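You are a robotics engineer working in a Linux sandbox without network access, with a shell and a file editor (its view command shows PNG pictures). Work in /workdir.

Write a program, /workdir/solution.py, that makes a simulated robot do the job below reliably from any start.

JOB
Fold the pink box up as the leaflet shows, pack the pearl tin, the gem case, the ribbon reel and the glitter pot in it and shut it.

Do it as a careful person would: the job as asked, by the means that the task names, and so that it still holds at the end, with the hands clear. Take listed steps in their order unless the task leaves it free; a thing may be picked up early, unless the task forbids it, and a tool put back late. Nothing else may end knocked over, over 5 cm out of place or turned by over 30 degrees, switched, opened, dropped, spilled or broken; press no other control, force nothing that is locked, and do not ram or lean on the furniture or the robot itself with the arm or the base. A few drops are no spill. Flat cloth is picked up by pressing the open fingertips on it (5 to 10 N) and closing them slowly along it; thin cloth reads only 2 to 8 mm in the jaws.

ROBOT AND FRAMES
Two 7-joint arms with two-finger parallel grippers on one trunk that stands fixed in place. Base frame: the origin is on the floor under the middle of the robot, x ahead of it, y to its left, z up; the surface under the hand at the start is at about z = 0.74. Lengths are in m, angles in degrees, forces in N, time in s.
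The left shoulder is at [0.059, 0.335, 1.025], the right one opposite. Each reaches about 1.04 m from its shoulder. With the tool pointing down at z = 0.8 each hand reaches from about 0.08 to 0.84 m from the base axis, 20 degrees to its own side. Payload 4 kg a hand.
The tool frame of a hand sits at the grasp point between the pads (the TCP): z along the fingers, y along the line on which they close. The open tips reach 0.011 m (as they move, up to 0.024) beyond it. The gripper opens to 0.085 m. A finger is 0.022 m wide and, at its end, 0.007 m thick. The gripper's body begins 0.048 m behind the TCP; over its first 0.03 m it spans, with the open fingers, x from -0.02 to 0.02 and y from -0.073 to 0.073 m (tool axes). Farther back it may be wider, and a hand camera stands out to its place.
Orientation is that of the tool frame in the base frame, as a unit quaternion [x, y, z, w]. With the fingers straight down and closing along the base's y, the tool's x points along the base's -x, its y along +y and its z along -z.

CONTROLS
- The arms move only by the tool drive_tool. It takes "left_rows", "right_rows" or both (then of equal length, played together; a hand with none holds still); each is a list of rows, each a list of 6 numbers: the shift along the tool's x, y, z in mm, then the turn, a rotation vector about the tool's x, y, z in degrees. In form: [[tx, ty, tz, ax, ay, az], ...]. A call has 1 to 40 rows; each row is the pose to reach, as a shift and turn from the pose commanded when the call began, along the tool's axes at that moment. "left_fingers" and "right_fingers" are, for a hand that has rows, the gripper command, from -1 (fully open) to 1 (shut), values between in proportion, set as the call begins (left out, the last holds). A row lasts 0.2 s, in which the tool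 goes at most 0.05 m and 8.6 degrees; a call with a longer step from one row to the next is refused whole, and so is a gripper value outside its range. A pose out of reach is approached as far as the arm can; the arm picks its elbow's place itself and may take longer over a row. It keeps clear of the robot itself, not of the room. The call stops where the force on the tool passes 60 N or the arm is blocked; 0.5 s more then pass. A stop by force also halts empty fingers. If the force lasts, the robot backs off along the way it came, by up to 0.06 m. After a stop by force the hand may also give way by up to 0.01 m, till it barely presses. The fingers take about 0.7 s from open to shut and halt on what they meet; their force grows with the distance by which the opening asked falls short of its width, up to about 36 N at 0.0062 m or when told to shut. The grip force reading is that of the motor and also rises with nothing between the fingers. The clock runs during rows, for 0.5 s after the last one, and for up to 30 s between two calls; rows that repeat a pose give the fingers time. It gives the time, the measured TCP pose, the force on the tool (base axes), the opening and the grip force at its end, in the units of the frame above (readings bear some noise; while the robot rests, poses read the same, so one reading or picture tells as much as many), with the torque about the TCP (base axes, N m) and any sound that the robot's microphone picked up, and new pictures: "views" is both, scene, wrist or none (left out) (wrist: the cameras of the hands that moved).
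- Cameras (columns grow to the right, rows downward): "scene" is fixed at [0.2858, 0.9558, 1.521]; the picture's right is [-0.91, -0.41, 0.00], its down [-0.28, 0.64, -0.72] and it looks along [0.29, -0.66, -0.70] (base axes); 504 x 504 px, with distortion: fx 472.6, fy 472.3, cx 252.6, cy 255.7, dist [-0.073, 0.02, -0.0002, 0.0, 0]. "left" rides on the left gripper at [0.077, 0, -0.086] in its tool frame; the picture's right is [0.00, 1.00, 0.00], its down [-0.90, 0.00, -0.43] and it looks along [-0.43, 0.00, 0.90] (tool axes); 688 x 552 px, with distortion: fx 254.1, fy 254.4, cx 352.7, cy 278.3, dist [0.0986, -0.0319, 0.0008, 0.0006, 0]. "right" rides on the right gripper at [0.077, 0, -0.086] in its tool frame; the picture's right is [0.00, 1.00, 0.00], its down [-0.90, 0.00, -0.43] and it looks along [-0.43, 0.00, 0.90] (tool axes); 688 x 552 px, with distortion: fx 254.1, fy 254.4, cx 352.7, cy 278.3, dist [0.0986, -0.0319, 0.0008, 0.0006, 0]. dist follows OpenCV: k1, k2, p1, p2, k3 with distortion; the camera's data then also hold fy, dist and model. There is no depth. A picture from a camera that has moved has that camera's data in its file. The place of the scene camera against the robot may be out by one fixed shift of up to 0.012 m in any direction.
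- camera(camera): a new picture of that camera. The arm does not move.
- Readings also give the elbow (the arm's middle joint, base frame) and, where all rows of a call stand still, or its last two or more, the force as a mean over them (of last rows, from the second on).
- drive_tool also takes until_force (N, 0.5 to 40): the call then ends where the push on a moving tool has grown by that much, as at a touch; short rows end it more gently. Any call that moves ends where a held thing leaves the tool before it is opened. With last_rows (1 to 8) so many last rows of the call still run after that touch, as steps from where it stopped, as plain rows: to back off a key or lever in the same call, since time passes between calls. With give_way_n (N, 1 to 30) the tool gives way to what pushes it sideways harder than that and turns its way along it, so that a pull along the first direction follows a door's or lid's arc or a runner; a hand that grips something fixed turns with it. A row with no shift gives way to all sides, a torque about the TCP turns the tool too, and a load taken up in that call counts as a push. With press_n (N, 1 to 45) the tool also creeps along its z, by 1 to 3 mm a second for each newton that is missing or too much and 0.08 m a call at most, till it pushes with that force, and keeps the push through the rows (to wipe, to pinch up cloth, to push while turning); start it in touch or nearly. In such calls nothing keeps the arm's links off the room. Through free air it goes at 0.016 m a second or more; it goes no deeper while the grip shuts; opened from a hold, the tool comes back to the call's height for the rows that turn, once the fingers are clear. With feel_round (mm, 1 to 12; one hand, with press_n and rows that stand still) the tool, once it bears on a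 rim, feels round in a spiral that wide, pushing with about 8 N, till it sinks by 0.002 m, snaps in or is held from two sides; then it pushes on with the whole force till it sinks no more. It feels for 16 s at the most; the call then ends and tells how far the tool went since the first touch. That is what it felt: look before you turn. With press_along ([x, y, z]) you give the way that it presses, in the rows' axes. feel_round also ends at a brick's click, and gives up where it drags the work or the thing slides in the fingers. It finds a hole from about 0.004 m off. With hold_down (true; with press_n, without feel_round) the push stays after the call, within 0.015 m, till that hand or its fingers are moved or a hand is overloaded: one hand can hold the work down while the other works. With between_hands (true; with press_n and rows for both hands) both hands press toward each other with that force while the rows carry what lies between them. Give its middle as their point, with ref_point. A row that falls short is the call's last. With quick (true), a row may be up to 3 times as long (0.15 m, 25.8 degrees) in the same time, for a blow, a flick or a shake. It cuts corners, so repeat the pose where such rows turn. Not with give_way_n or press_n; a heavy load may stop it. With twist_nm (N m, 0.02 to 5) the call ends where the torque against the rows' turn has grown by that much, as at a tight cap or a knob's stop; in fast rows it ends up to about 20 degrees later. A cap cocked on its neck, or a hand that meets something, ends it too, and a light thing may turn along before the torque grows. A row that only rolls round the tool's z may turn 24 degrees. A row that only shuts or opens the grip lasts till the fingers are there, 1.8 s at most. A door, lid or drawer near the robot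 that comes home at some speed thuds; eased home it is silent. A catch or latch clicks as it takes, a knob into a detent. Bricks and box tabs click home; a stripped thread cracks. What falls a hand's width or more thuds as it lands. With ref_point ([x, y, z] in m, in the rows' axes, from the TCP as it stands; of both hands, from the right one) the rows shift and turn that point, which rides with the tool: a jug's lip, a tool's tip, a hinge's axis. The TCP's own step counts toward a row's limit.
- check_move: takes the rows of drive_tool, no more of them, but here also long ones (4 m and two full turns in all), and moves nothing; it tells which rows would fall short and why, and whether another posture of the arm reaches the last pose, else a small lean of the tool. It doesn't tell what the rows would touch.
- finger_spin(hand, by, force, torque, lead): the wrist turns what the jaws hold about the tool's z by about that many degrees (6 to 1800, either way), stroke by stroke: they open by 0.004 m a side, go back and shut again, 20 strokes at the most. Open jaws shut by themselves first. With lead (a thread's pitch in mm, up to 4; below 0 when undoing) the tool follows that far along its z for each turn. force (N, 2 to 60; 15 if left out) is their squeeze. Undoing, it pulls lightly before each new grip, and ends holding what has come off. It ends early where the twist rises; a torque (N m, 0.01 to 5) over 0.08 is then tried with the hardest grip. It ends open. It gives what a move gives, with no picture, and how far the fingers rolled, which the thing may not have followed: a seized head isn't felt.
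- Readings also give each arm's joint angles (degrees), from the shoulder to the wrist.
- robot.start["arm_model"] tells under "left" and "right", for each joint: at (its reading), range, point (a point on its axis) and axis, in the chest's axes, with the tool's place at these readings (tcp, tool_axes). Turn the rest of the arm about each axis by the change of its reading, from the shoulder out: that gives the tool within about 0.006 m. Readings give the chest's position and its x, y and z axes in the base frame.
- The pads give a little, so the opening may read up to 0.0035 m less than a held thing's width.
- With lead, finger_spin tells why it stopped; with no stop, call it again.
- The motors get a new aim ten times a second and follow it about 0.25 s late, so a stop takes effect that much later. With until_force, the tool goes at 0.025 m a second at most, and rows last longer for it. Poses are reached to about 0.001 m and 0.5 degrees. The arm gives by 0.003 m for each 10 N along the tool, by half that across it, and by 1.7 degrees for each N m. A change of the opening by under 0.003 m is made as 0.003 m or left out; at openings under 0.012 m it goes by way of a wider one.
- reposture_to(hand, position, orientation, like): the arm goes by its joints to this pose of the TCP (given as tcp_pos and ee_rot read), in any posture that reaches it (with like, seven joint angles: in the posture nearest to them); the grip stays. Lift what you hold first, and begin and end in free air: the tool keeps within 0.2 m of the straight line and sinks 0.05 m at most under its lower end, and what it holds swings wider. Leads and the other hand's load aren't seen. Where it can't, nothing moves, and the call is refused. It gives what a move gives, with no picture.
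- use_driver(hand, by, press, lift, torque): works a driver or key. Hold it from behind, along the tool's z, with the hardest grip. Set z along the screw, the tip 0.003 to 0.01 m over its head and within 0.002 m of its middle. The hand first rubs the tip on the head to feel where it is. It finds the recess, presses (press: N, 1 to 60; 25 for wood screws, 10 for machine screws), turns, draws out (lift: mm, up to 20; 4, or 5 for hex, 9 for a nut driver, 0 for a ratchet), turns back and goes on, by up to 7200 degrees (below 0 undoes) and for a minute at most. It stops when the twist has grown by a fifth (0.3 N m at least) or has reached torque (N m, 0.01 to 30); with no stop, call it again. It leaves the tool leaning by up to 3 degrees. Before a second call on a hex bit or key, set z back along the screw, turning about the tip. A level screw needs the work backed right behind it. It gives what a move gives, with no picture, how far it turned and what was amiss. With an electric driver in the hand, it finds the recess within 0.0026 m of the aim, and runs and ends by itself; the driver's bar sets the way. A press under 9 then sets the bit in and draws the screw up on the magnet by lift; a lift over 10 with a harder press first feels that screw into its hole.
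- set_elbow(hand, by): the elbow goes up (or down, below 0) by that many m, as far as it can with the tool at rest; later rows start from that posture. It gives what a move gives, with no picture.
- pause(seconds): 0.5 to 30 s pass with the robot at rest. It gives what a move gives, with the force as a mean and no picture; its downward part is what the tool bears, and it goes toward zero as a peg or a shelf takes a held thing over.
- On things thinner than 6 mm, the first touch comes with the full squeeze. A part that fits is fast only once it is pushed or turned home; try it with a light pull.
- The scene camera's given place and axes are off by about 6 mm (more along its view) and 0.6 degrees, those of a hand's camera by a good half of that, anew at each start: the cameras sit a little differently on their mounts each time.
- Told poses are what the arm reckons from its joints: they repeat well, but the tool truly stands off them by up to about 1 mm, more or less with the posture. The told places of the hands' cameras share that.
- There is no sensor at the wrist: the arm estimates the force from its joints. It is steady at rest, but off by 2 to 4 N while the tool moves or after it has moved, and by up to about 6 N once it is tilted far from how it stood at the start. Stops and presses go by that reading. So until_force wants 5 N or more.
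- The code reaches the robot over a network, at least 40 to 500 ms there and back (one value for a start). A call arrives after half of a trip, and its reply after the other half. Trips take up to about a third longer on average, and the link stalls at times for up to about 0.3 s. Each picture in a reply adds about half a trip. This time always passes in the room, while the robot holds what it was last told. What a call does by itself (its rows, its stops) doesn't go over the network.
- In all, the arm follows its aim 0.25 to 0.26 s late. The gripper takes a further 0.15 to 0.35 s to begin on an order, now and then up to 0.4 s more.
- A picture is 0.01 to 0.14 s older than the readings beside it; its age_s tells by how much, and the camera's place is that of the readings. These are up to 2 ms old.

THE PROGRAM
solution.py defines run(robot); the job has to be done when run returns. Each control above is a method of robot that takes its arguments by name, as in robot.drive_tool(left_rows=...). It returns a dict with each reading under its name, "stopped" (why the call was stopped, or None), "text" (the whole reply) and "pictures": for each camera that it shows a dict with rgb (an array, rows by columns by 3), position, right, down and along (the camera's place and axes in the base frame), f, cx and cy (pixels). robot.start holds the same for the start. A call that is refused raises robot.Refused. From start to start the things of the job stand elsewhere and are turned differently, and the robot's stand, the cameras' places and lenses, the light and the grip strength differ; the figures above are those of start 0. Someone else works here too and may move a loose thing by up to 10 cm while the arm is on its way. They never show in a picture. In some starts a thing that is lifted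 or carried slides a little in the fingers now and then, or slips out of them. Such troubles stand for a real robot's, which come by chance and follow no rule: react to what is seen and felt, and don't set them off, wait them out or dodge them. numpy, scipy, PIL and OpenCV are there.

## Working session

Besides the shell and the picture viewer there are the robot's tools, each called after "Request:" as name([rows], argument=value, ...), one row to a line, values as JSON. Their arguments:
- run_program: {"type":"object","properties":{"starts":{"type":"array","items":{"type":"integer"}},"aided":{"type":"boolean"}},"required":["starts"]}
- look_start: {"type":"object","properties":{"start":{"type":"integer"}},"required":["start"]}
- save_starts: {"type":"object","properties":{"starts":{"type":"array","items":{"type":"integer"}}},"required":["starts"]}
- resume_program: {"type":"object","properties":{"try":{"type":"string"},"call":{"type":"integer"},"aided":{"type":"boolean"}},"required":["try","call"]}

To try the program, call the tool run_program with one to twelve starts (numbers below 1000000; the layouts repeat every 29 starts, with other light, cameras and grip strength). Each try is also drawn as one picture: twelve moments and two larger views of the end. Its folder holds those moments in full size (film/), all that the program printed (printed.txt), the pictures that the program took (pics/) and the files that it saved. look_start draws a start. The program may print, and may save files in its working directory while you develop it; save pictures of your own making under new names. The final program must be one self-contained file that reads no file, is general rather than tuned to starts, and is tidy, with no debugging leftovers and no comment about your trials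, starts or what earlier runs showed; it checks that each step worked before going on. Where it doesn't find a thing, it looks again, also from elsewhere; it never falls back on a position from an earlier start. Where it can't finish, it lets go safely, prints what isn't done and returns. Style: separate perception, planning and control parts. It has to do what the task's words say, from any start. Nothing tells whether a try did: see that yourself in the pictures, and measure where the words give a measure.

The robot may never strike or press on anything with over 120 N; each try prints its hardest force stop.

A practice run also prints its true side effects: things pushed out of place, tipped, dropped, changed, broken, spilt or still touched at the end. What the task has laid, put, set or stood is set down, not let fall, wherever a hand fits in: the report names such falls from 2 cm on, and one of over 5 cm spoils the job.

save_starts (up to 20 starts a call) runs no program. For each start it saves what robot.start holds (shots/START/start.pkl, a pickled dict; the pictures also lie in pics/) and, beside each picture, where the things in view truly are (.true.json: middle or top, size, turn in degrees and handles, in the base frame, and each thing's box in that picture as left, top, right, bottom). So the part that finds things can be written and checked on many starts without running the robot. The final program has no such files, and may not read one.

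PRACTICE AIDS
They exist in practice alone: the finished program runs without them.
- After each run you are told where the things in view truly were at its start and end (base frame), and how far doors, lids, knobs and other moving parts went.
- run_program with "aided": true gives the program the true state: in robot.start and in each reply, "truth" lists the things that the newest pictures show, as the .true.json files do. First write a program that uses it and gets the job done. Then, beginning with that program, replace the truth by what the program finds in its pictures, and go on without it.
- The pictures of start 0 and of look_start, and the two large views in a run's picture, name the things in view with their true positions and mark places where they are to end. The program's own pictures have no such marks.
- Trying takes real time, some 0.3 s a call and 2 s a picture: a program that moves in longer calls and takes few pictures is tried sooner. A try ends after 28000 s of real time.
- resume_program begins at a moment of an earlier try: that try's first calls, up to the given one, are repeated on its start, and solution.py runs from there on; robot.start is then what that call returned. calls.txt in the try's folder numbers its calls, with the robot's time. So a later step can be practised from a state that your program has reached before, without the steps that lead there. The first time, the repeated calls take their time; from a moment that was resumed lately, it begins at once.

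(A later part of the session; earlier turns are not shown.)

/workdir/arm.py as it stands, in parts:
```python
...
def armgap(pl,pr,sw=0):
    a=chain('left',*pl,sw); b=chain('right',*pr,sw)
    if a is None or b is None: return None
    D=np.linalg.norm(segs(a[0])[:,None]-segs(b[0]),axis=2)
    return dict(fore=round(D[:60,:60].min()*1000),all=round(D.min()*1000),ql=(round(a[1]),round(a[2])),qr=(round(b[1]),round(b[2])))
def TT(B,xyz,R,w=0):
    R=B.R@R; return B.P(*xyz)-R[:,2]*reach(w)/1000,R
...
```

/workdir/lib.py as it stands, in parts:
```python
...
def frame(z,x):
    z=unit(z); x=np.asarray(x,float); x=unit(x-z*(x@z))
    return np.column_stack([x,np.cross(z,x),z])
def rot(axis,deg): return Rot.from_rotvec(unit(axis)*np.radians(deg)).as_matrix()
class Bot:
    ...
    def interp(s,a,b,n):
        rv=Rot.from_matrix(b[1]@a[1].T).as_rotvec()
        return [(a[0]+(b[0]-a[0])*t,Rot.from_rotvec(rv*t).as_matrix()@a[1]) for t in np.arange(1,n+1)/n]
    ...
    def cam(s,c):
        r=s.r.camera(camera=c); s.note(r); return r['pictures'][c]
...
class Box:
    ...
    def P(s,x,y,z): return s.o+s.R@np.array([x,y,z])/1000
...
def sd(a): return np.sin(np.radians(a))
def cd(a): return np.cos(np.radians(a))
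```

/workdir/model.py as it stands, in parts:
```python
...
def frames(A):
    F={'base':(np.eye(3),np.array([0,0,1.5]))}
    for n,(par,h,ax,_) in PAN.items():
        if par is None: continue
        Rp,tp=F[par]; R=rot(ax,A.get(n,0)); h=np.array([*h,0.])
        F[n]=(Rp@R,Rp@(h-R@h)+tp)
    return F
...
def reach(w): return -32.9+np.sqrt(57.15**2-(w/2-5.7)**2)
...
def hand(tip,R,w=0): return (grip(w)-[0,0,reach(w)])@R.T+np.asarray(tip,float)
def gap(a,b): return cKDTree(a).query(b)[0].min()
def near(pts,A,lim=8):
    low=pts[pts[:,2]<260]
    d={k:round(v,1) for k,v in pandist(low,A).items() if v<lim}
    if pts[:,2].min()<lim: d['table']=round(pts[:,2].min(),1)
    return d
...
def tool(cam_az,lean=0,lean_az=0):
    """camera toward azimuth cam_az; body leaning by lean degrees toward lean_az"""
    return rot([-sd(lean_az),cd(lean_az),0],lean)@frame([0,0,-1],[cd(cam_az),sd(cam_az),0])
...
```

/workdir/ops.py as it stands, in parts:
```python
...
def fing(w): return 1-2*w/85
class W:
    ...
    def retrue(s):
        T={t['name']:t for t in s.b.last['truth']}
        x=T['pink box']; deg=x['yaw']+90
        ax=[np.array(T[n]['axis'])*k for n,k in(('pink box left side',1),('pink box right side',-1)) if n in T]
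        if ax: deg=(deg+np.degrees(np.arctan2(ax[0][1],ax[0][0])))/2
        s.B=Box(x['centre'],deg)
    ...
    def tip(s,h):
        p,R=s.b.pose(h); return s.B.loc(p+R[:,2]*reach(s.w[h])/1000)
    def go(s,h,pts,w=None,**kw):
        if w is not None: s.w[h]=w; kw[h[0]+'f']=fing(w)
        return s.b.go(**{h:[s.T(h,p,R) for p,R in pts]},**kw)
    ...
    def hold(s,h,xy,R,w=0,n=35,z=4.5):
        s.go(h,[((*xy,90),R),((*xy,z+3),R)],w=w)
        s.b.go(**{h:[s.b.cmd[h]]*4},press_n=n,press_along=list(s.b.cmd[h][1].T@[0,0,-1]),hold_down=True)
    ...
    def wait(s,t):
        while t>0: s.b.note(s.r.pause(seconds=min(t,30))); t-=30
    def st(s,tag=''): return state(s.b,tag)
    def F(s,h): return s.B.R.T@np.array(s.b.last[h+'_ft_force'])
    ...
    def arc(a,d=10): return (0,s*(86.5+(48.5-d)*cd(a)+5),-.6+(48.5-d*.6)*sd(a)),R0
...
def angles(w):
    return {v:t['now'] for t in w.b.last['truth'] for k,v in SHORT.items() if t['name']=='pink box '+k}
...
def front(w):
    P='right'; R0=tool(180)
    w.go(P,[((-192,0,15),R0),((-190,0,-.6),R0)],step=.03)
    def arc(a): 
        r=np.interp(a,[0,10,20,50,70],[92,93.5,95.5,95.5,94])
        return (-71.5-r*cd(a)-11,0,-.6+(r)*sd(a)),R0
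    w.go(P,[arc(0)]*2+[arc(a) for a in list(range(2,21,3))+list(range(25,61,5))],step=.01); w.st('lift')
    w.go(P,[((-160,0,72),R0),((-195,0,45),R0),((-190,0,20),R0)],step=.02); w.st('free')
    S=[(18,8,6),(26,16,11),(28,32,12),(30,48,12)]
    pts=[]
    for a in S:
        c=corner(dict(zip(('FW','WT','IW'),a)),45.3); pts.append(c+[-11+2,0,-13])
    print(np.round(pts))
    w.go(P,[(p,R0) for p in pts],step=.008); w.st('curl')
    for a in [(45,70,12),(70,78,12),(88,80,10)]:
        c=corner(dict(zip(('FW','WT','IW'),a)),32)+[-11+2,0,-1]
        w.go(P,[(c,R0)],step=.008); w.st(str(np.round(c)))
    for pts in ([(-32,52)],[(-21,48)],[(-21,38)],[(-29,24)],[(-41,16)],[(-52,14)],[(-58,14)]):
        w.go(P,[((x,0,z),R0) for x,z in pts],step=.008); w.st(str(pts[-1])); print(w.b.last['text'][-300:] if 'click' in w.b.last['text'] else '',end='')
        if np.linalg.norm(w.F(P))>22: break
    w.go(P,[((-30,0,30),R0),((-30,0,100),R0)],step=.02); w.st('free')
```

Request:
resume_program(try="012_start9", call=31, aided=true)

```text
start 9: the program ran to its end; ended at 289 s after 40 calls; force stops 0; side effects: kit box is still touched; picture: runs/020_start9/film.png
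truly, at the start (base frame, m): pink box middle [0.382, 0.194, 0.741], turned -94.0 degrees; pearl tin middle [0.371, -0.152, 0.754], turned 153.0 degrees; pink box inside top [0.383, 0.194, 0.743], turned -94.0 degrees; gem case middle [0.296, -0.114, 0.754], turned 153.0 degrees; ribbon reel middle [0.409, -0.078, 0.754], turned 153.0 degrees; glitter pot middle [0.335, -0.039, 0.754], turned 153.0 degrees; pink box back wall middle [0.477, 0.187, 0.741], turned to -0.0 degrees (shut 90.0, open 0.0); pink box left back ear middle [0.484, 0.298, 0.741], turned to 0.0 degrees (shut 90.0, open 0.0); pink box lid middle [0.567, 0.181, 0.741], turned to 0.0 degrees (shut 90.0, open 0.0); pink box left lid wing middle [0.577, 0.281, 0.741], turned to 0.0 degrees (shut 90.0, open 0.0); pink box left side middle [0.389, 0.304, 0.741], turned to 0.0 degrees (shut 90.0, open 0.0); pink box right back ear middle [0.469, 0.077, 0.741], turned to 0.0 degrees (shut 90.0, open 0.0); pink box right lid wing middle [0.564, 0.081, 0.741], turned to 0.0 degrees (shut 90.0, open 0.0); pink box lid flap middle [0.653, 0.175, 0.741], turned to 0.0 degrees (shut 90.0, open 0.0); pink box right side middle [0.374, 0.083, 0.741], turned to 0.0 degrees (shut 90.0, open 0.0); supplies tray middle [0.353, -0.096, 0.745], turned 153.0 degrees
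truly, at the end (base frame, m): pink box middle [0.471, 0.178, 0.741], turned -96.0 degrees; pearl tin middle [0.371, -0.152, 0.754], turned 153.0 degrees; pink box inside top [0.473, 0.178, 0.743], turned -96.0 degrees; gem case middle [0.296, -0.114, 0.754], turned 153.0 degrees; ribbon reel middle [0.409, -0.078, 0.754], turned 153.0 degrees; glitter pot middle [0.335, -0.039, 0.754], turned 153.0 degrees; pink box back wall middle [0.566, 0.168, 0.741], turned to 0.4 degrees (shut 90.0, open 0.0); pink box left back ear middle [0.575, 0.258, 0.765], turned to -1.2 degrees (shut 90.0, open 0.0); pink box left side middle [0.48, 0.268, 0.765], turned to 80.7 degrees (shut 90.0, open 0.0); pink box right back ear middle [0.556, 0.077, 0.765], turned to 0.0 degrees (shut 90.0, open 0.0); pink box right side middle [0.461, 0.087, 0.765], turned to 78.6 degrees (shut 90.0, open 0.0); pink box left front ear middle [0.395, 0.252, 0.769], turned to 59.4 degrees (shut 90.0, open 0.0); pink box right front ear middle [0.38, 0.12, 0.77], turned to 57.7 degrees (shut 90.0, open 0.0); pink box front wall middle [0.376, 0.188, 0.742], turned to 0.1 degrees (shut 90.0, open 0.0); pink box lid middle [0.656, 0.158, 0.742], turned to -0.4 degrees (shut 90.0, open 0.0); pink box wall top middle [0.348, 0.191, 0.742], turned to 0.3 degrees (shut 90.0, open 0.0)
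truly, parts that move: pink box back wall turns from 90 (shut) to 0 (open) degrees: -0 at the start, -0 to 0.4 on the way, 0.4 at the end; pink box left back ear turns from 90 (shut) to 0 (open) degrees: 0 at the start, -1.3 to 0 on the way, -1.2 at the end; pink box lid turns from 90 (shut) to 0 (open) degrees: 0 at the start, -0.4 to 0 on the way, -0.4 at the end; pink box left lid wing turns from 90 (shut) to 0 (open) degrees: 0 at the start, 0 to 0 on the way, 0 at the end; pink box left side turns from 90 (shut) to 0 (open) degrees: 0 at the start, 0 to 91.7 on the way, 80.7 at the end; pink box right back ear turns from 90 (shut) to 0 (open) degrees: 0 at the start, 0 to 0 on the way, 0 at the end; pink box right lid wing turns from 90 (shut) to 0 (open) degrees: 0 at the start, 0 to 0.1 on the way, 0.1 at the end; pink box lid flap turns from 90 (shut) to 0 (open) degrees: 0 at the start, 0 to 0 on the way, 0 at the end
## shoved LS=80 RS=64 LFE=-1 LBE=-1 ([0.466, 0.178], -6.0, 0) F [-4  4  9] [0 0 0]
STOPPED stopped in row 2 (left hand): the held thing left the tool; the commanded pose is now the measured one
[-108. -120.    7.] [-61. -48.   7.]
## over LS=80 RS=92 LFE=-1 RFE=123 LBE=-1 ([0.467, 0.178], -6.0, 0) F [-6  4 25] [-1 -1  0]
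## free LS=80 RS=79 LFE=-1 RFE=58 LBE=-1 ([0.467, 0.178], -6.0, 0) F [-6  3 24] [ 0  0 -2]
t=235.0 left p=[0.5052 0.2161 0.7946] err=[ -0.5  -0.4 -11. ] aerr=0.2 F=[-0.9, 1.9, -0.9] w=0.0 q=[-10  42 -19 104  -8  36   8]
[-108.  108.    7.] [-60.  43.   7.]
## over LS=92 RS=79 LFE=117 RFE=58 LBE=-1 ([0.468, 0.18], -6.0, 0) F [-3  2  1] [-5 -8 24]
## free LS=81 RS=79 LFE=60 RFE=58 LBE=-1 ([0.468, 0.18], -6.0, 0) F [-1  1  2] [-5 -7 24]
t=250.8 right p=[0.4979 0.133  0.7872] err=[ -2.1  -1.7 -17.9] aerr=0.9 F=[-1.0, -1.3, -1.8] w=0.0 q=[ 30  54 -20  78   7  38 -52]
## held LS=81 RS=79 LFE=60 RFE=58 LBE=-1 ([0.467, 0.179], -6.0, 0) F [-8  5 33] [ 0 -1 -1]
## lift LS=81 RS=79 LFE=59 RFE=58 LBE=-1 ([0.47, 0.178], -6.0, 0) F [-5  4 33] [-1 -1 -2]
## free LS=81 RS=79 LFE=59 RFE=58 LBE=-1 ([0.47, 0.178], -6.0, 0) F [-6  4 35] [ 0 -2  0]
[[-171.    0.   29.]
 [-157.    0.   49.]
 [-142.    0.   59.]
 [-125.    0.   64.]]
## curl LS=81 RS=79 LFE=59 RFE=58 LBE=-1 ([0.47, 0.178], -6.0, 0) F [-6  4 35] [ 0 -1 -2]
## [-94.   0.  67.] LS=81 RS=79 LFE=59 RFE=58 LBE=-1 ([0.471, 0.178], -6.0, 0) F [-6  4 35] [ 0 -1 -2]
## [-62.   0.  62.] LS=81 RS=79 LFE=59 RFE=58 LBE=-1 ([0.471, 0.178], -6.0, 0) F [-6  4 35] [ 0 -1 -1]
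## [-44.   0.  53.] LS=81 RS=79 LFE=59 RFE=58 LBE=-1 ([0.471, 0.178], -6.0, 0) F [-6  4 35] [ 0 -2 -3]
## (-32, 52) LS=81 RS=79 LFE=59 RFE=58 LBE=-1 ([0.471, 0.178], -6.0, 0) F [-6  3 35] [-2 -1  0]
## (-21, 48) LS=81 RS=79 LFE=59 RFE=58 LBE=-1 ([0.471, 0.178], -6.0, 0) F [-6  4 35] [0 0 0]
## (-21, 38) LS=81 RS=79 LFE=59 RFE=58 LBE=-1 ([0.471, 0.178], -6.0, 0) F [-6  4 35] [ 0 -1  0]
## (-29, 24) LS=81 RS=79 LFE=59 RFE=58 LBE=-1 ([0.471, 0.178], -6.0, 0) F [-5  3 35] [-1 -2  0]
## (-41, 16) LS=81 RS=79 LFE=59 RFE=58 LBE=-1 ([0.471, 0.178], -6.0, 0) F [-5  3 35] [ 1 -1  0]
## (-52, 14) LS=81 RS=79 LFE=59 RFE=58 LBE=-1 ([0.471, 0.178], -6.0, 0) F [-5  3 35] [ 2 -1 -2]
## (-58, 14) LS=81 RS=79 LFE=59 RFE=58 LBE=-1 ([0.471, 0.178], -6.0, 0) F [-5  3 35] [ 1 -2  0]
## free LS=81 RS=79 LFE=59 RFE=58 LBE=-1 ([0.471, 0.178], -6.0, 0) F [-5  3 35] [ 0 -1 -2]
```

```bash
cd /workdir && cat runs/020_start9/calls.txt | sed -n 50,60p; python - <<'EOF'
import re
s=open('ops.py').read()
s=s.replace("""        r=np.interp(a,[0,10,20,50,70],[92,93.5,95.5,95.5,94])
        return (-71.5-r*cd(a)-11,0,-.6+(r)*sd(a)),R0
    w.go(P,[arc(0)]*2+""","""        r=np.interp(a,[0,10,20,50,70],[92,93,94.5,94.5,93])
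        return (-71.5-r*cd(a)-11,0,-.6+(r)*sd(a)),R0
    w.go(P,[((-172,0,-.6),R0)],step=.005); dx=w.tip(P)[0]+182.5; print('edge',dx,w.F(P)); w.B.o=w.B.P(dx,0,0)
    w.go(P,[arc(0)]+""")
s=s.replace("c+[-11+2,0,-13]","c+[-11+3,0,-14]")
open('ops.py','w').write(s)
EOF
cat > solution.py <<'EOF'
import sys; sys.path.insert(0,'/workdir')
from ops import *
def run(robot):
    w=W(robot); w.retrue()
    front(w)
EOF
```

```text
50 249.7 s drive_tool
51 250.8 s drive_tool
52 252.2 s drive_tool
53 257.6 s drive_tool
54 258.7 s drive_tool
55 260.5 s drive_tool
56 262.1 s drive_tool
57 263.5 s drive_tool
58 268.0 s drive_tool
59 270.2 s drive_tool
60 273.6 s drive_tool
```

Request:
resume_program(try="020_start9", call=56, aided=true)

```text
start 9: the program ran to its end; ended at 290 s after 16 calls; force stops 0; side effects: kit box is still touched; picture: runs/021_start9/film.png
truly, at the start (base frame, m): pink box middle [0.382, 0.194, 0.741], turned -94.0 degrees; pearl tin middle [0.371, -0.152, 0.754], turned 153.0 degrees; pink box inside top [0.383, 0.194, 0.743], turned -94.0 degrees; gem case middle [0.296, -0.114, 0.754], turned 153.0 degrees; ribbon reel middle [0.409, -0.078, 0.754], turned 153.0 degrees; glitter pot middle [0.335, -0.039, 0.754], turned 153.0 degrees; pink box back wall middle [0.477, 0.187, 0.741], turned to -0.0 degrees (shut 90.0, open 0.0); pink box left back ear middle [0.484, 0.298, 0.741], turned to 0.0 degrees (shut 90.0, open 0.0); pink box lid middle [0.567, 0.181, 0.741], turned to 0.0 degrees (shut 90.0, open 0.0); pink box left lid wing middle [0.577, 0.281, 0.741], turned to 0.0 degrees (shut 90.0, open 0.0); pink box left side middle [0.389, 0.304, 0.741], turned to 0.0 degrees (shut 90.0, open 0.0); pink box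 right back ear middle [0.469, 0.077, 0.741], turned to 0.0 degrees (shut 90.0, open 0.0); pink box right lid wing middle [0.564, 0.081, 0.741], turned to 0.0 degrees (shut 90.0, open 0.0); pink box lid flap middle [0.653, 0.175, 0.741], turned to 0.0 degrees (shut 90.0, open 0.0); pink box right side middle [0.374, 0.083, 0.741], turned to 0.0 degrees (shut 90.0, open 0.0); supplies tray middle [0.353, -0.096, 0.745], turned 153.0 degrees
truly, at the end (base frame, m): pink box middle [0.472, 0.178, 0.741], turned -96.0 degrees; pearl tin middle [0.371, -0.152, 0.754], turned 153.0 degrees; pink box inside top [0.474, 0.178, 0.743], turned -96.0 degrees; gem case middle [0.296, -0.114, 0.754], turned 153.0 degrees; ribbon reel middle [0.409, -0.078, 0.754], turned 153.0 degrees; glitter pot middle [0.335, -0.039, 0.754], turned 153.0 degrees; pink box back wall middle [0.567, 0.168, 0.741], turned to 0.4 degrees (shut 90.0, open 0.0); pink box left back ear middle [0.578, 0.265, 0.762], turned to -1.2 degrees (shut 90.0, open 0.0); pink box left side middle [0.483, 0.275, 0.763], turned to 62.3 degrees (shut 90.0, open 0.0); pink box wall top middle [0.375, 0.189, 0.778], turned to 157.4 degrees (shut 90.0, open 0.0); pink box inner wall middle [0.396, 0.187, 0.761], turned to 10.6 degrees (shut 90.0, open 0.0); pink box left front ear middle [0.436, 0.264, 0.771], turned to 141.1 degrees (shut 90.0, open 0.0); pink box front wall middle [0.387, 0.188, 0.761], turned to 53.1 degrees (shut 90.0, open 0.0); pink box right front ear middle [0.418, 0.102, 0.772], turned to 139.5 degrees (shut 90.0, open 0.0); pink box right back ear middle [0.556, 0.07, 0.762], turned to 0.0 degrees (shut 90.0, open 0.0); pink box right side middle [0.462, 0.081, 0.763], turned to 60.8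 degrees (shut 90.0, open 0.0)
truly, parts that move: pink box back wall turns from 90 (shut) to 0 (open) degrees: -0 at the start, -0 to 0.4 on the way, 0.4 at the end; pink box left back ear turns from 90 (shut) to 0 (open) degrees: 0 at the start, -1.3 to 0 on the way, -1.2 at the end; pink box lid turns from 90 (shut) to 0 (open) degrees: 0 at the start, 0 to 0 on the way, -0 at the end; pink box left lid wing turns from 90 (shut) to 0 (open) degrees: 0 at the start, 0 to 0 on the way, 0 at the end; pink box left side turns from 90 (shut) to 0 (open) degrees: 0 at the start, 0 to 91.7 on the way, 62.3 at the end; pink box right back ear turns from 90 (shut) to 0 (open) degrees: 0 at the start, 0 to 0 on the way, 0 at the end; pink box right lid wing turns from 90 (shut) to 0 (open) degrees: 0 at the start, 0 to 0.1 on the way, 0.1 at the end; pink box lid flap turns from 90 (shut) to 0 (open) degrees: 0 at the start, 0 to 0 on the way, 0 at the end
t=265.0 right p=[0.289  0.1974 0.7639] err=[-6.9  0.8  0.5] aerr=0.7 F=[-8.5, -0.2, -0.6] w=0.0 q=[ 42  65 -52  76  52  64  74]
edge 3.26442632211689 [-8.4347 -1.0703 -0.6   ]
## lift FW=47 LS=68 RS=68 WT=14 IW=12 LFE=68 RFE=68 LBE=-1 ([0.472, 0.178], -6.0, 0) F [-2  2 34] [-2  0  1]
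## free FW=18 LS=68 RS=68 LFE=59 RFE=62 LBE=-1 ([0.472, 0.178], -6.0, 0) F [-2  2 35] [ 0 -1 -1]
[[-170.    0.   28.]
 [-156.    0.   48.]
 [-141.    0.   58.]
 [-124.    0.   63.]]
## curl FW=56 LS=66 RS=66 WT=9 IW=8 LFE=72 RFE=73 LBE=-1 ([0.472, 0.178], -6.0, 0) F [-2  2 34] [-4  0 -1]
## [-94.   0.  67.] FW=77 LS=66 RS=66 WT=7 IW=6 LFE=84 RFE=84 LBE=-1 ([0.472, 0.178], -6.0, 0) F [-2  2 34] [-3  0  0]
## [-62.   0.  62.] FW=101 LS=65 RS=65 WT=12 IW=6 LFE=121 RFE=122 LBE=-1 ([0.472, 0.178], -6.0, 0) F [-2  2 34] [-6 -2  2]
## [-44.   0.  53.] FW=110 LS=62 RS=62 WT=37 IW=9 LFE=152 RFE=152 LBE=-1 ([0.472, 0.178], -6.0, 0) F [-1  1 34] [-8 -2  5]
## (-32, 52) FW=112 LS=59 RS=59 WT=46 IW=10 LFE=151 RFE=151 LBE=-1 ([0.472, 0.178], -6.0, 0) F [-1  2 34] [-4  1  4]
## (-21, 48) FW=113 LS=57 RS=57 WT=52 IW=11 LFE=152 RFE=152 LBE=-1 ([0.472, 0.178], -6.0, 0) F [-1  1 34] [-2  0  4]
t=282.9 right p=[0.4514 0.1805 0.8077] err=[ 2.  -0.3  5.7] aerr=0.4 F=[-0.3, -1.1, 7.1] w=0.0 q=[ 34  68 -54  56  51  76  97]
## (-21, 38) FW=115 LS=56 RS=56 WT=64 IW=10 LFE=157 RFE=157 LBE=-1 ([0.472, 0.178], -6.0, 0) F [-1  1 34] [ 0 -1  7]
t=284.3 right p=[0.4474 0.1807 0.795 ] err=[ 6.  -0.9  7. ] aerr=0.7 F=[2.7, -1.8, 5.4] w=0.0 q=[ 34  69 -54  57  52  74  95]
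## (-29, 24) FW=116 LS=54 RS=54 WT=106 IW=6 LFE=171 RFE=171 LBE=-1 ([0.472, 0.178], -6.0, 0) F [-1  1 34] [ 3 -2  5]
t=285.5 right p=[0.4425 0.1812 0.7957] err=[13.  -1.7 15.7] aerr=1.6 F=[11.1, -3.3, 17.1] w=0.0 q=[ 34  68 -53  59  52  73  94]
## (-41, 16) FW=111 LS=58 RS=58 WT=116 IW=2 LFE=171 RFE=171 LBE=-1 ([0.472, 0.178], -6.0, 0) F [-1  2 34] [11 -3 17]
## (-52, 14) FW=64 LS=62 RS=60 WT=156 IW=8 LFE=151 RFE=150 LBE=-1 ([0.472, 0.178], -6.0, 0) F [-2  1 34] [1 0 4]
## (-58, 14) FW=53 LS=62 RS=61 WT=157 IW=11 LFE=141 RFE=139 LBE=-1 ([0.472, 0.178], -6.0, 0) F [-2  1 34] [ 3 -2  0]
## free FW=53 LS=62 RS=61 WT=157 IW=11 LFE=141 RFE=140 LBE=-1 ([0.472, 0.178], -6.0, 0) F [-1  1 34] [ 0 -2 -1]
```

```bash
cd /workdir && cat > t1.py <<'EOF'
from arm import *
from model import *
import cv2
B=Box((.47,.178),-6)
def gripped(A,r=13,y=0,lam=0):
    Rp,tp=frames(A)['IW']; tip=Rp@np.array([-126.2-r,y,0])+tp
    R=Rp@rot([0,0,1],lam)@frame([1,0,0],[0,1,0])
    return tip,R
base={'LS':80,'RS':80,'LFE':80,'RFE':80}
for hp,hl,ha in(((42,10),25,45),((42,20),30,50),((42,30),30,60)):
  HR=tool(0,hl,ha); H=TT(B,(*hp,6),HR); Hp=hand((*hp,6),HR)
  print(hp,hl,ha,near(Hp,base))
  for lam,y in((0,0),(15,12),(25,20)):
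    for a in ((45,0,0),(5,25,90),(5,25,100),(5,25,105),(60,12,48)):
        A=dict(base,FW=a[0],WT=a[1],IW=a[2]); tip,R=gripped(A,13,y,lam); P=hand(tip,R,3)
        print('  ',lam,a,np.round(tip),np.round(R[:,2],2),round(gap(P,Hp)),armgap(H,TT(B,tip,R)),{k:v for k,v in near(P,A,10).items() if k not in('IW',)})
EOF
python t1.py
```

```text
(42, 10) 25 45 {'base': -1.3, 'table': np.float64(1.1)}
   0 (45, 0, 0) [-119.    0.   49.] [ 0.71  0.   -0.71] 150 {'fore': 120, 'all': 120, 'ql': (80, 65), 'qr': (83, 58)} {}
   0 (5, 25, 90) [-119.    0.   20.] [-0.5   0.   -0.87] 15 {'fore': 128, 'all': 128, 'ql': (80, 65), 'qr': (43, 86)} {'FW': 9.8}
   0 (5, 25, 100) [-117.    0.   19.] [-0.64  0.   -0.77] 1 {'fore': 97, 'all': 92, 'ql': (80, 65), 'qr': (27, 100)} {'FW': 7.5}
   0 (5, 25, 105) [-116.    0.   18.] [-0.71  0.   -0.71] 1 {'fore': 91, 'all': 77, 'ql': (80, 65), 'qr': (14, 109)} {'FW': 6.2, 'WT': 9.8}
   0 (60, 12, 48) [-91.   0.  61.] [-0.5   0.   -0.87] 7 {'fore': 111, 'all': 111, 'ql': (80, 65), 'qr': (34, 95)} {}
   15 (45, 0, 0) [-119.   12.   49.] [ 0.68  0.26 -0.68] 148 {'fore': 194, 'all': 194, 'ql': (80, 65), 'qr': (100, 43)} {}
   15 (5, 25, 90) [-119.   12.   20.] [-0.48  0.26 -0.84] 16 {'fore': 184, 'all': 154, 'ql': (80, 65), 'qr': (65, 66)} {'FW': 7.2, 'WT': 8.7}
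   15 (5, 25, 100) [-117.   12.   19.] [-0.62  0.26 -0.74] 1 {'fore': 165, 'all': 129, 'ql': (80, 65), 'qr': (55, 78)} {'FW': 5.1, 'WT': 7.5}
   15 (5, 25, 105) [-116.   12.   18.] [-0.68  0.26 -0.68] 1 {'fore': 162, 'all': 119, 'ql': (80, 65), 'qr': (49, 84)} {'FW': 4.1, 'WT': 7.0}
   15 (60, 12, 48) [-91.  12.  61.] [-0.48  0.26 -0.84] 19 {'fore': 174, 'all': 143, 'ql': (80, 65), 'qr': (59, 73)} {'WT': 9.1}
   25 (45, 0, 0) [-119.   20.   49.] [ 0.64  0.42 -0.64] 146 {'fore': 242, 'all': 242, 'ql': (80, 65), 'qr': (109, 40)} {'WT': 8.4}
   25 (5, 25, 90) [-119.   20.   20.] [-0.45  0.42 -0.78] 29 {'fore': 221, 'all': 172, 'ql': (80, 65), 'qr': (77, 56)} {'FW': 5.6, 'WT': 6.9}
   25 (5, 25, 100) [-117.   20.   19.] [-0.58  0.42 -0.69] 14 {'fore': 207, 'all': 154, 'ql': (80, 65), 'qr': (68, 67)} {'FW': 3.7, 'WT': 5.7}
   25 (5, 25, 105) [-116.   20.   18.] [-0.64  0.42 -0.64] 1 {'fore': 205, 'all': 147, 'ql': (80, 65), 'qr': (63, 73)} {'FW': 2.7, 'WT': 5.2, 'table': np.float64(9.4)}
   25 (60, 12, 48) [-91.  20.  61.] [-0.45  0.42 -0.78] 36 {'fore': 207, 'all': 157, 'ql': (80, 65), 'qr': (71, 62)} {'WT': 7.3}
(42, 20) 30 50 {'base': -1.4, 'LS': -0.7, 'LBE': -0.6, 'table': np.float64(0.4)}
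   0 (45, 0, 0) [-119.    0.   49.] [ 0.71  0.   -0.71] 152 {'fore': 122, 'all': 122, 'ql': (78, 69), 'qr': (83, 58)} {}
   0 (5, 25, 90) [-119.    0.   20.] [-0.5   0.   -0.87] 21 {'fore': 157, 'all': 147, 'ql': (78, 69), 'qr': (43, 86)} {'FW': 9.8}
   0 (5, 25, 100) [-117.    0.   19.] [-0.64  0.   -0.77] 1 {'fore': 132, 'all': 114, 'ql': (78, 69), 'qr': (27, 100)} {'FW': 7.5}
   0 (5, 25, 105) [-116.    0.   18.] [-0.71  0.   -0.71] 1 {'fore': 125, 'all': 101, 'ql': (78, 69), 'qr': (14, 109)} {'FW': 6.2, 'WT': 9.8}
   0 (60, 12, 48) [-91.   0.  61.] [-0.5   0.   -0.87] 22 {'fore': 144, 'all': 144, 'ql': (78, 69), 'qr': (34, 95)} {}
   15 (45, 0, 0) [-119.   12.   49.] [ 0.68  0.26 -0.68] 150 {'fore': 197, 'all': 197, 'ql': (78, 69), 'qr': (100, 43)} {}
   15 (5, 25, 90) [-119.   12.   20.] [-0.48  0.26 -0.84] 30 {'fore': 216, 'all': 174, 'ql': (78, 69), 'qr': (65, 66)} {'FW': 7.2, 'WT': 8.7}
   15 (5, 25, 100) [-117.   12.   19.] [-0.62  0.26 -0.74] 12 {'fore': 198, 'all': 151, 'ql': (78, 69), 'qr': (55, 78)} {'FW': 5.1, 'WT': 7.5}
   15 (5, 25, 105) [-116.   12.   18.] [-0.68  0.26 -0.68] 1 {'fore': 194, 'all': 143, 'ql': (78, 69), 'qr': (49, 84)} {'FW': 4.1, 'WT': 7.0}
   15 (60, 12, 48) [-91.  12.  61.] [-0.48  0.26 -0.84] 41 {'fore': 207, 'all': 163, 'ql': (78, 69), 'qr': (59, 73)} {'WT': 9.1}
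   25 (45, 0, 0) [-119.   20.   49.] [ 0.64  0.42 -0.64] 148 {'fore': 244, 'all': 244, 'ql': (78, 69), 'qr': (109, 40)} {'WT': 8.4}
   25 (5, 25, 90) [-119.   20.   20.] [-0.45  0.42 -0.78] 51 {'fore': 251, 'all': 192, 'ql': (78, 69), 'qr': (77, 56)} {'FW': 5.6, 'WT': 6.9}
   25 (5, 25, 100) [-117.   20.   19.] [-0.58  0.42 -0.69] 24 {'fore': 237, 'all': 175, 'ql': (78, 69), 'qr': (68, 67)} {'FW': 3.7, 'WT': 5.7}
   25 (5, 25, 105) [-116.   20.   18.] [-0.64  0.42 -0.64] 9 {'fore': 234, 'all': 169, 'ql': (78, 69), 'qr': (63, 73)} {'FW': 2.7, 'WT': 5.2, 'table': np.float64(9.4)}
   25 (60, 12, 48) [-91.  20.  61.] [-0.45  0.42 -0.78] 45 {'fore': 241, 'all': 178, 'ql': (78, 69), 'qr': (71, 62)} {'WT': 7.3}
(42, 30) 30 60 {'base': -1.5, 'LS': -0.8, 'LBE': -0.9, 'table': np.float64(1.0)}
   0 (45, 0, 0) [-119.    0.   49.] [ 0.71  0.   -0.71] 151 {'fore': 125, 'all': 125, 'ql': (83, 64), 'qr': (83, 58)} {}
   0 (5, 25, 90) [-119.    0.   20.] [-0.5   0.   -0.87] 13 {'fore': 171, 'all': 150, 'ql': (83, 64), 'qr': (43, 86)} {'FW': 9.8}
   0 (5, 25, 100) [-117.    0.   19.] [-0.64  0.   -0.77] 1 {'fore': 150, 'all': 123, 'ql': (83, 64), 'qr': (27, 100)} {'FW': 7.5}
   0 (5, 25, 105) [-116.    0.   18.] [-0.71  0.   -0.71] 1 {'fore': 147, 'all': 112, 'ql': (83, 64), 'qr': (14, 109)} {'FW': 6.2, 'WT': 9.8}
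   0 (60, 12, 48) [-91.   0.  61.] [-0.5   0.   -0.87] 19 {'fore': 169, 'all': 147, 'ql': (83, 64), 'qr': (34, 95)} {}
   15 (45, 0, 0) [-119.   12.   49.] [ 0.68  0.26 -0.68] 151 {'fore': 199, 'all': 199, 'ql': (83, 64), 'qr': (100, 43)} {}
   15 (5, 25, 90) [-119.   12.   20.] [-0.48  0.26 -0.84] 40 {'fore': 227, 'all': 179, 'ql': (83, 64), 'qr': (65, 66)} {'FW': 7.2, 'WT': 8.7}
   15 (5, 25, 100) [-117.   12.   19.] [-0.62  0.26 -0.74] 12 {'fore': 214, 'all': 161, 'ql': (83, 64), 'qr': (55, 78)} {'FW': 5.1, 'WT': 7.5}
   15 (5, 25, 105) [-116.   12.   18.] [-0.68  0.26 -0.68] 3 {'fore': 212, 'all': 154, 'ql': (83, 64), 'qr': (49, 84)} {'FW': 4.1, 'WT': 7.0}
   15 (60, 12, 48) [-91.  12.  61.] [-0.48  0.26 -0.84] 35 {'fore': 221, 'all': 170, 'ql': (83, 64), 'qr': (59, 73)} {'WT': 9.1}
   25 (45, 0, 0) [-119.   20.   49.] [ 0.64  0.42 -0.64] 148 {'fore': 247, 'all': 247, 'ql': (83, 64), 'qr': (109, 40)} {'WT': 8.4}
   25 (5, 25, 90) [-119.   20.   20.] [-0.45  0.42 -0.78] 49 {'fore': 263, 'all': 197, 'ql': (83, 64), 'qr': (77, 56)} {'FW': 5.6, 'WT': 6.9}
   25 (5, 25, 100) [-117.   20.   19.] [-0.58  0.42 -0.69] 24 {'fore': 253, 'all': 183, 'ql': (83, 64), 'qr': (68, 67)} {'FW': 3.7, 'WT': 5.7}
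   25 (5, 25, 105) [-116.   20.   18.] [-0.64  0.42 -0.64] 9 {'fore': 251, 'all': 178, 'ql': (83, 64), 'qr': (63, 73)} {'FW': 2.7, 'WT': 5.2, 'table': np.float64(9.4)}
   25 (60, 12, 48) [-91.  20.  61.] [-0.45  0.42 -0.78] 39 {'fore': 255, 'all': 185, 'ql': (83, 64), 'qr': (71, 62)} {'WT': 7.3}
```

```bash
cd /workdir && cat >> ops.py <<'EOF'
def CH(a): return dict(zip(('FW','WT','IW'),a))
def gripped(a,r=15,y=18,lam=25):
    Rp,tp=frames(CH(a))['IW']; tip=Rp@np.array([-126.2-r,y,0])+tp
    return tip,Rp@rot([0,0,1],lam)@frame([1,0,0],[0,1,0])
def f1(w):
    P='right'; R0=tool(90)
    w.go(P,[((-186,0,15),R0),((-184,0,-.6),R0)],step=.03)
    def arc(a): 
        r=np.interp(a,[0,10,20,50,70],[92,93,95,95,94])
        return (-71.5-r*cd(a)-5,0,-.6+(r)*sd(a)),R0
    w.go(P,[((-166,0,-.6),R0)],step=.005); dx=w.tip(P)[0]+176.5; print('edge',dx,w.F(P)); w.B.o=w.B.P(dx-1,0,0)
    w.go(P,[arc(0)]+[arc(a) for a in list(range(2,21,3))+list(range(25,61,5))],step=.01); w.st('lift')
    w.go(P,[((-160,0,75),R0),((-200,0,60),R0)],step=.015); w.st('free')
def f2(w):
    P='right'
    c,R=gripped((45,0,0)); back=-R[:,2]*13
    w.go(P,[(c+back+[-40,0,10],R),(c+back+[-35,0,-6],R),(c+back+[-10,0,-6],R),(c+back,R)],w=85,step=.02); w.st('scoop')
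    w.w[P]=0; w.b.go(right=[w.b.cmd[P]]*2,rf=1); w.st('grip'); print(w.b.last['right_grip_width'])
    w.go(P,[gripped(a) for a in((45,0,0),(35,10,20),(20,18,55),(6,22,97))],step=.01,turn=6); w.st('fold')
    w.go(P,[gripped(a) for a in((25,15,65),(50,10,50))],step=.01,turn=6); w.st('back')
    c,R=gripped((50,10,50))
    w.b.go(right=[w.b.cmd[P]]*2,rf=fing(40)); w.w[P]=40
    w.go(P,[(c-R[:,2]*55,R)],step=.02); w.st('free')
def vee(t1,tau,wd):
    u=np.array([cd(tau),0,sd(tau)]); return np.array([t1[0],0,t1[1]])+u*wd/2,tool(90,tau,180)
def f3(w):
    P='right'
    w.go(P,[((-150,0,130),tool(90,20,180)),vee((-175,50),45,85),vee((-150,10),45,85),vee((-125,9),45,85)],w=85,step=.02); w.st('under')
    c,R=vee((-85,36),50,38)
    w.go(P,[(c-R[:,2]*(reach(38)-reach(85)),R)],step=.01); w.st('pre')
    w.w[P]=38; w.b.go(right=[w.b.cmd[P]]*2,rf=fing(38)); w.st('closed')
    for t1,tau in(((-74.5,38),48),((-74.5,38),30),((-74.5,38),15),((-74.5,36),0),((-74.5,22),0),((-87,14),0)):
        w.go(P,[vee(t1,tau,38)],step=.008,turn=6); w.st(str((t1,tau)))
        if np.linalg.norm(w.F(P))>25: return
    w.go(P,[((-68.2,0,12),tool(90))]*3,w=0); w.st('pinch'); print(w.b.last['text'][-400:])
    w.go(P,[((-68.2,0,14),tool(90))]*2+[((-68.2,0,100),tool(90))],w=40); w.st('free')
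EOF
cat > solution.py <<'EOF'
import sys; sys.path.insert(0,'/workdir')
from ops import *
def run(robot):
    w=W(robot); w.retrue()
    w.go('right',[((-190,0,60),tool(90))])
    w.hold('left',(42,12),tool(0,27,45),w=0,z=8)
    w.retrue(); w.st('held')
    f1(w); f2(w); w.b.cam('right'); f3(w); w.b.cam('right')
EOF
```

```text
(no output)
```

Request:
resume_program(try="015_start9", call=55, aided=true)

```text
start 9: the program ran to its end; ended at 315 s after 26 calls; force stops 0; side effects: kit box is still touched; picture: runs/022_start9/film.png
truly, at the start (base frame, m): pink box middle [0.382, 0.194, 0.741], turned -94.0 degrees; pearl tin middle [0.371, -0.152, 0.754], turned 153.0 degrees; pink box inside top [0.383, 0.194, 0.743], turned -94.0 degrees; gem case middle [0.296, -0.114, 0.754], turned 153.0 degrees; ribbon reel middle [0.409, -0.078, 0.754], turned 153.0 degrees; glitter pot middle [0.335, -0.039, 0.754], turned 153.0 degrees; pink box back wall middle [0.477, 0.187, 0.741], turned to -0.0 degrees (shut 90.0, open 0.0); pink box left back ear middle [0.484, 0.298, 0.741], turned to 0.0 degrees (shut 90.0, open 0.0); pink box lid middle [0.567, 0.181, 0.741], turned to 0.0 degrees (shut 90.0, open 0.0); pink box left lid wing middle [0.577, 0.281, 0.741], turned to 0.0 degrees (shut 90.0, open 0.0); pink box left side middle [0.389, 0.304, 0.741], turned to 0.0 degrees (shut 90.0, open 0.0); pink box right back ear middle [0.469, 0.077, 0.741], turned to 0.0 degrees (shut 90.0, open 0.0); pink box right lid wing middle [0.564, 0.081, 0.741], turned to 0.0 degrees (shut 90.0, open 0.0); pink box lid flap middle [0.653, 0.175, 0.741], turned to 0.0 degrees (shut 90.0, open 0.0); pink box right side middle [0.374, 0.083,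 0.741], turned to 0.0 degrees (shut 90.0, open 0.0); supplies tray middle [0.353, -0.096, 0.745], turned 153.0 degrees
truly, at the end (base frame, m): pink box middle [0.463, 0.179, 0.741], turned -95.0 degrees; pearl tin middle [0.371, -0.152, 0.754], turned 153.0 degrees; pink box inside top [0.464, 0.179, 0.743], turned -95.0 degrees; gem case middle [0.296, -0.114, 0.754], turned 153.0 degrees; ribbon reel middle [0.409, -0.078, 0.754], turned 153.0 degrees; glitter pot middle [0.335, -0.039, 0.754], turned 153.0 degrees; pink box back wall middle [0.558, 0.17, 0.742], turned to 0.4 degrees (shut 90.0, open 0.0); pink box left back ear middle [0.566, 0.261, 0.765], turned to -1.2 degrees (shut 90.0, open 0.0); pink box left side middle [0.471, 0.269, 0.765], turned to 80.7 degrees (shut 90.0, open 0.0); pink box right front ear middle [0.391, 0.122, 0.771], turned to 94.2 degrees (shut 90.0, open 0.0); pink box left front ear middle [0.4, 0.246, 0.77], turned to 89.7 degrees (shut 90.0, open 0.0); pink box right back ear middle [0.549, 0.079, 0.765], turned to 0.0 degrees (shut 90.0, open 0.0); pink box right side middle [0.455, 0.088, 0.765], turned to 78.6 degrees (shut 90.0, open 0.0); pink box front wall middle [0.367, 0.188, 0.742], turned to 0.3 degrees (shut 90.0, open 0.0); pink box wall top middle [0.34, 0.19, 0.742], turned to -0.1 degrees (shut 90.0, open 0.0); pink box lid middle [0.648, 0.162, 0.742], turned to -0.4 degrees (shut 90.0, open 0.0)
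truly, parts that move: pink box back wall turns from 90 (shut) to 0 (open) degrees: -0 at the start, -0 to 0.4 on the way, 0.4 at the end; pink box left back ear turns from 90 (shut) to 0 (open) degrees: 0 at the start, -1.3 to 0 on the way, -1.2 at the end; pink box lid turns from 90 (shut) to 0 (open) degrees: 0 at the start, -0.4 to 0 on the way, -0.4 at the end; pink box left lid wing turns from 90 (shut) to 0 (open) degrees: 0 at the start, 0 to 0 on the way, 0 at the end; pink box left side turns from 90 (shut) to 0 (open) degrees: 0 at the start, 0 to 93.3 on the way, 80.7 at the end; pink box right back ear turns from 90 (shut) to 0 (open) degrees: 0 at the start, 0 to 0 on the way, 0 at the end; pink box right lid wing turns from 90 (shut) to 0 (open) degrees: 0 at the start, 0 to 0 on the way, 0 at the end; pink box lid flap turns from 90 (shut) to 0 (open) degrees: 0 at the start, 0 to 0 on the way, 0 at the end
## held LS=81 RS=79 LFE=90 LBE=-1 ([0.459, 0.18], -5.0, 0) F [-6  5 33] [-1  0  0]
t=272.7 right p=[0.2856 0.1947 0.7639] err=[-8.   0.8  0.5] aerr=1.0 F=[-9.9, -0.2, -0.8] w=0.0 q=[ 48  58 -35  77  36  55  -5]
edge 2.27164156284735 [-9.8488 -1.0255 -0.8   ]
## lift LS=81 RS=79 LFE=90 RFE=94 LBE=-1 ([0.462, 0.179], -5.0, 0) F [-2  3 34] [ 0 -2 -1]
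## free LS=81 RS=79 LFE=90 LBE=-1 ([0.462, 0.179], -5.0, 0) F [-2  3 34] [ 0  0 -2]
## scoop LS=81 RS=79 LFE=90 RFE=94 LBE=-1 ([0.462, 0.179], -5.0, 0) F [-2  3 34] [ 0  0 -2]
## grip LS=81 RS=79 LFE=90 RFE=94 LBE=-1 ([0.463, 0.179], -5.0, 0) F [-2  3 34] [-1  0 -2]
0.0
## fold LS=81 RS=79 LFE=90 RFE=94 LBE=-1 ([0.463, 0.179], -5.0, 0) F [-1  3 33] [-1 -1 -1]
## back LS=81 RS=79 LFE=90 RFE=94 LBE=-1 ([0.463, 0.179], -5.0, 0) F [-1  3 34] [ 0  0 -1]
## free LS=81 RS=79 LFE=90 RFE=94 LBE=-1 ([0.463, 0.179], -5.0, 0) F [-1  3 33] [-1  0  0]
## under LS=81 RS=79 LFE=90 RFE=94 LBE=-1 ([0.463, 0.179], -5.0, 0) F [-1  3 33] [-1 -1  1]
## pre LS=81 RS=79 LFE=90 RFE=94 LBE=-1 ([0.463, 0.179], -5.0, 0) F [-1  3 33] [-1 -1 -2]
## closed LS=81 RS=79 LFE=90 RFE=94 LBE=-1 ([0.463, 0.179], -5.0, 0) F [-1  3 33] [ 0  0 -1]
## ((-74.5, 38), 48) LS=81 RS=79 LFE=90 RFE=94 LBE=-1 ([0.463, 0.179], -5.0, 0) F [-1  2 33] [-1 -2 -1]
## ((-74.5, 38), 30) LS=81 RS=79 LFE=90 RFE=94 LBE=-1 ([0.463, 0.179], -5.0, 0) F [-1  3 33] [ 1 -1  0]
## ((-74.5, 38), 15) LS=81 RS=79 LFE=90 RFE=94 LBE=-1 ([0.463, 0.179], -5.0, 0) F [-1  3 33] [0 0 0]
## ((-74.5, 36), 0) LS=81 RS=79 LFE=90 RFE=94 LBE=-1 ([0.463, 0.179], -5.0, 0) F [-1  2 33] [ 0 -2 -2]
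## ((-74.5, 22), 0) LS=81 RS=79 LFE=90 RFE=94 LBE=-1 ([0.463, 0.179], -5.0, 0) F [-1  2 33] [ 1 -3  0]
## ((-87, 14), 0) LS=81 RS=79 LFE=90 RFE=94 LBE=-1 ([0.463, 0.179], -5.0, 0) F [-1  2 33] [ 1 -1  0]
## pinch LS=81 RS=79 LFE=90 RFE=94 LBE=-1 ([0.463, 0.179], -5.0, 0) F [-1  2 33] [ 0 -1  0]
ht_mean force: [0.33, -0.72, -0.36]
right_ft_torque: [0.15, 0.09, 0.1]
right_grip_width: 0.0
right_grasp_force: 26.0
right_joint angles: [37.5, 64.9, -46.2, 66.3, 45.6, 65.8, 1.9]
right_elbow: [0.365, -0.105, 1.208]
right joints allow a turn about the tool's z of: [230.0, -180.0]
chest position: [-0.0005, 0.0002, 1.0247]
chest axes: [[1.0, 0.0, 0.0006], [0.0, 1.0, 0.0002], [-0.0006, -0.0002, 1.0]]
## free LS=81 RS=79 LFE=90 RFE=94 LBE=-1 ([0.463, 0.179], -5.0, 0) F [-1  2 33] [-2 -2 -3]
```

```bash
cd /workdir && cat > solution.py <<'EOF'
import sys; sys.path.insert(0,'/workdir')
from ops import *
def run(robot):
    w=W(robot); w.retrue(); P='right'
    def rep(tag):
        A=angles(w); Rp,tp=frames(A)['IW']; e=Rp@np.array([-171.5,0,-1.5])+tp; t=w.tip(P); F=w.F(P)
        print(f"{tag} {A.get('FW',0):.0f} {A.get('WT',0):.0f} {A.get('IW',0):.0f} slip {t[2]-e[2]:.1f} x {t[0]:.1f} F {F[0]:.1f} {F[2]:.1f}",end=' | ')
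    for az,off in((90,5),(180,11)):
        R=tool(az)
        for d,n in((6,1),(8,1),(10,1),(8,6),(12,1)):
            x0=-171.5-off
            w.go(P,[((x0-8,0,8),R),((x0-6,0,-.6),R),((x0+d+2,0,-.6),R)],step=.01); rep(f'{az} d{d} n{n}')
            w.go(P,[((x0+d+2+t,0,-.6+15*t),R) for t in np.arange(1,n+1)/n]); rep('up')
            w.wait(1); rep('1s'); print()
            w.go(P,[((x0-8,0,10),R)])
EOF
grep -n . runs/022_start9/calls.txt | sed -n 55,62p
```

```text
55:55 263.5 s drive_tool
56:56 266.3 s drive_tool
57:57 268.1 s drive_tool
58:58 269.7 s drive_tool
59:59 271.1 s drive_tool
60:60 272.7 s drive_tool
61:61 276.6 s drive_tool
62:62 278.6 s drive_tool
```

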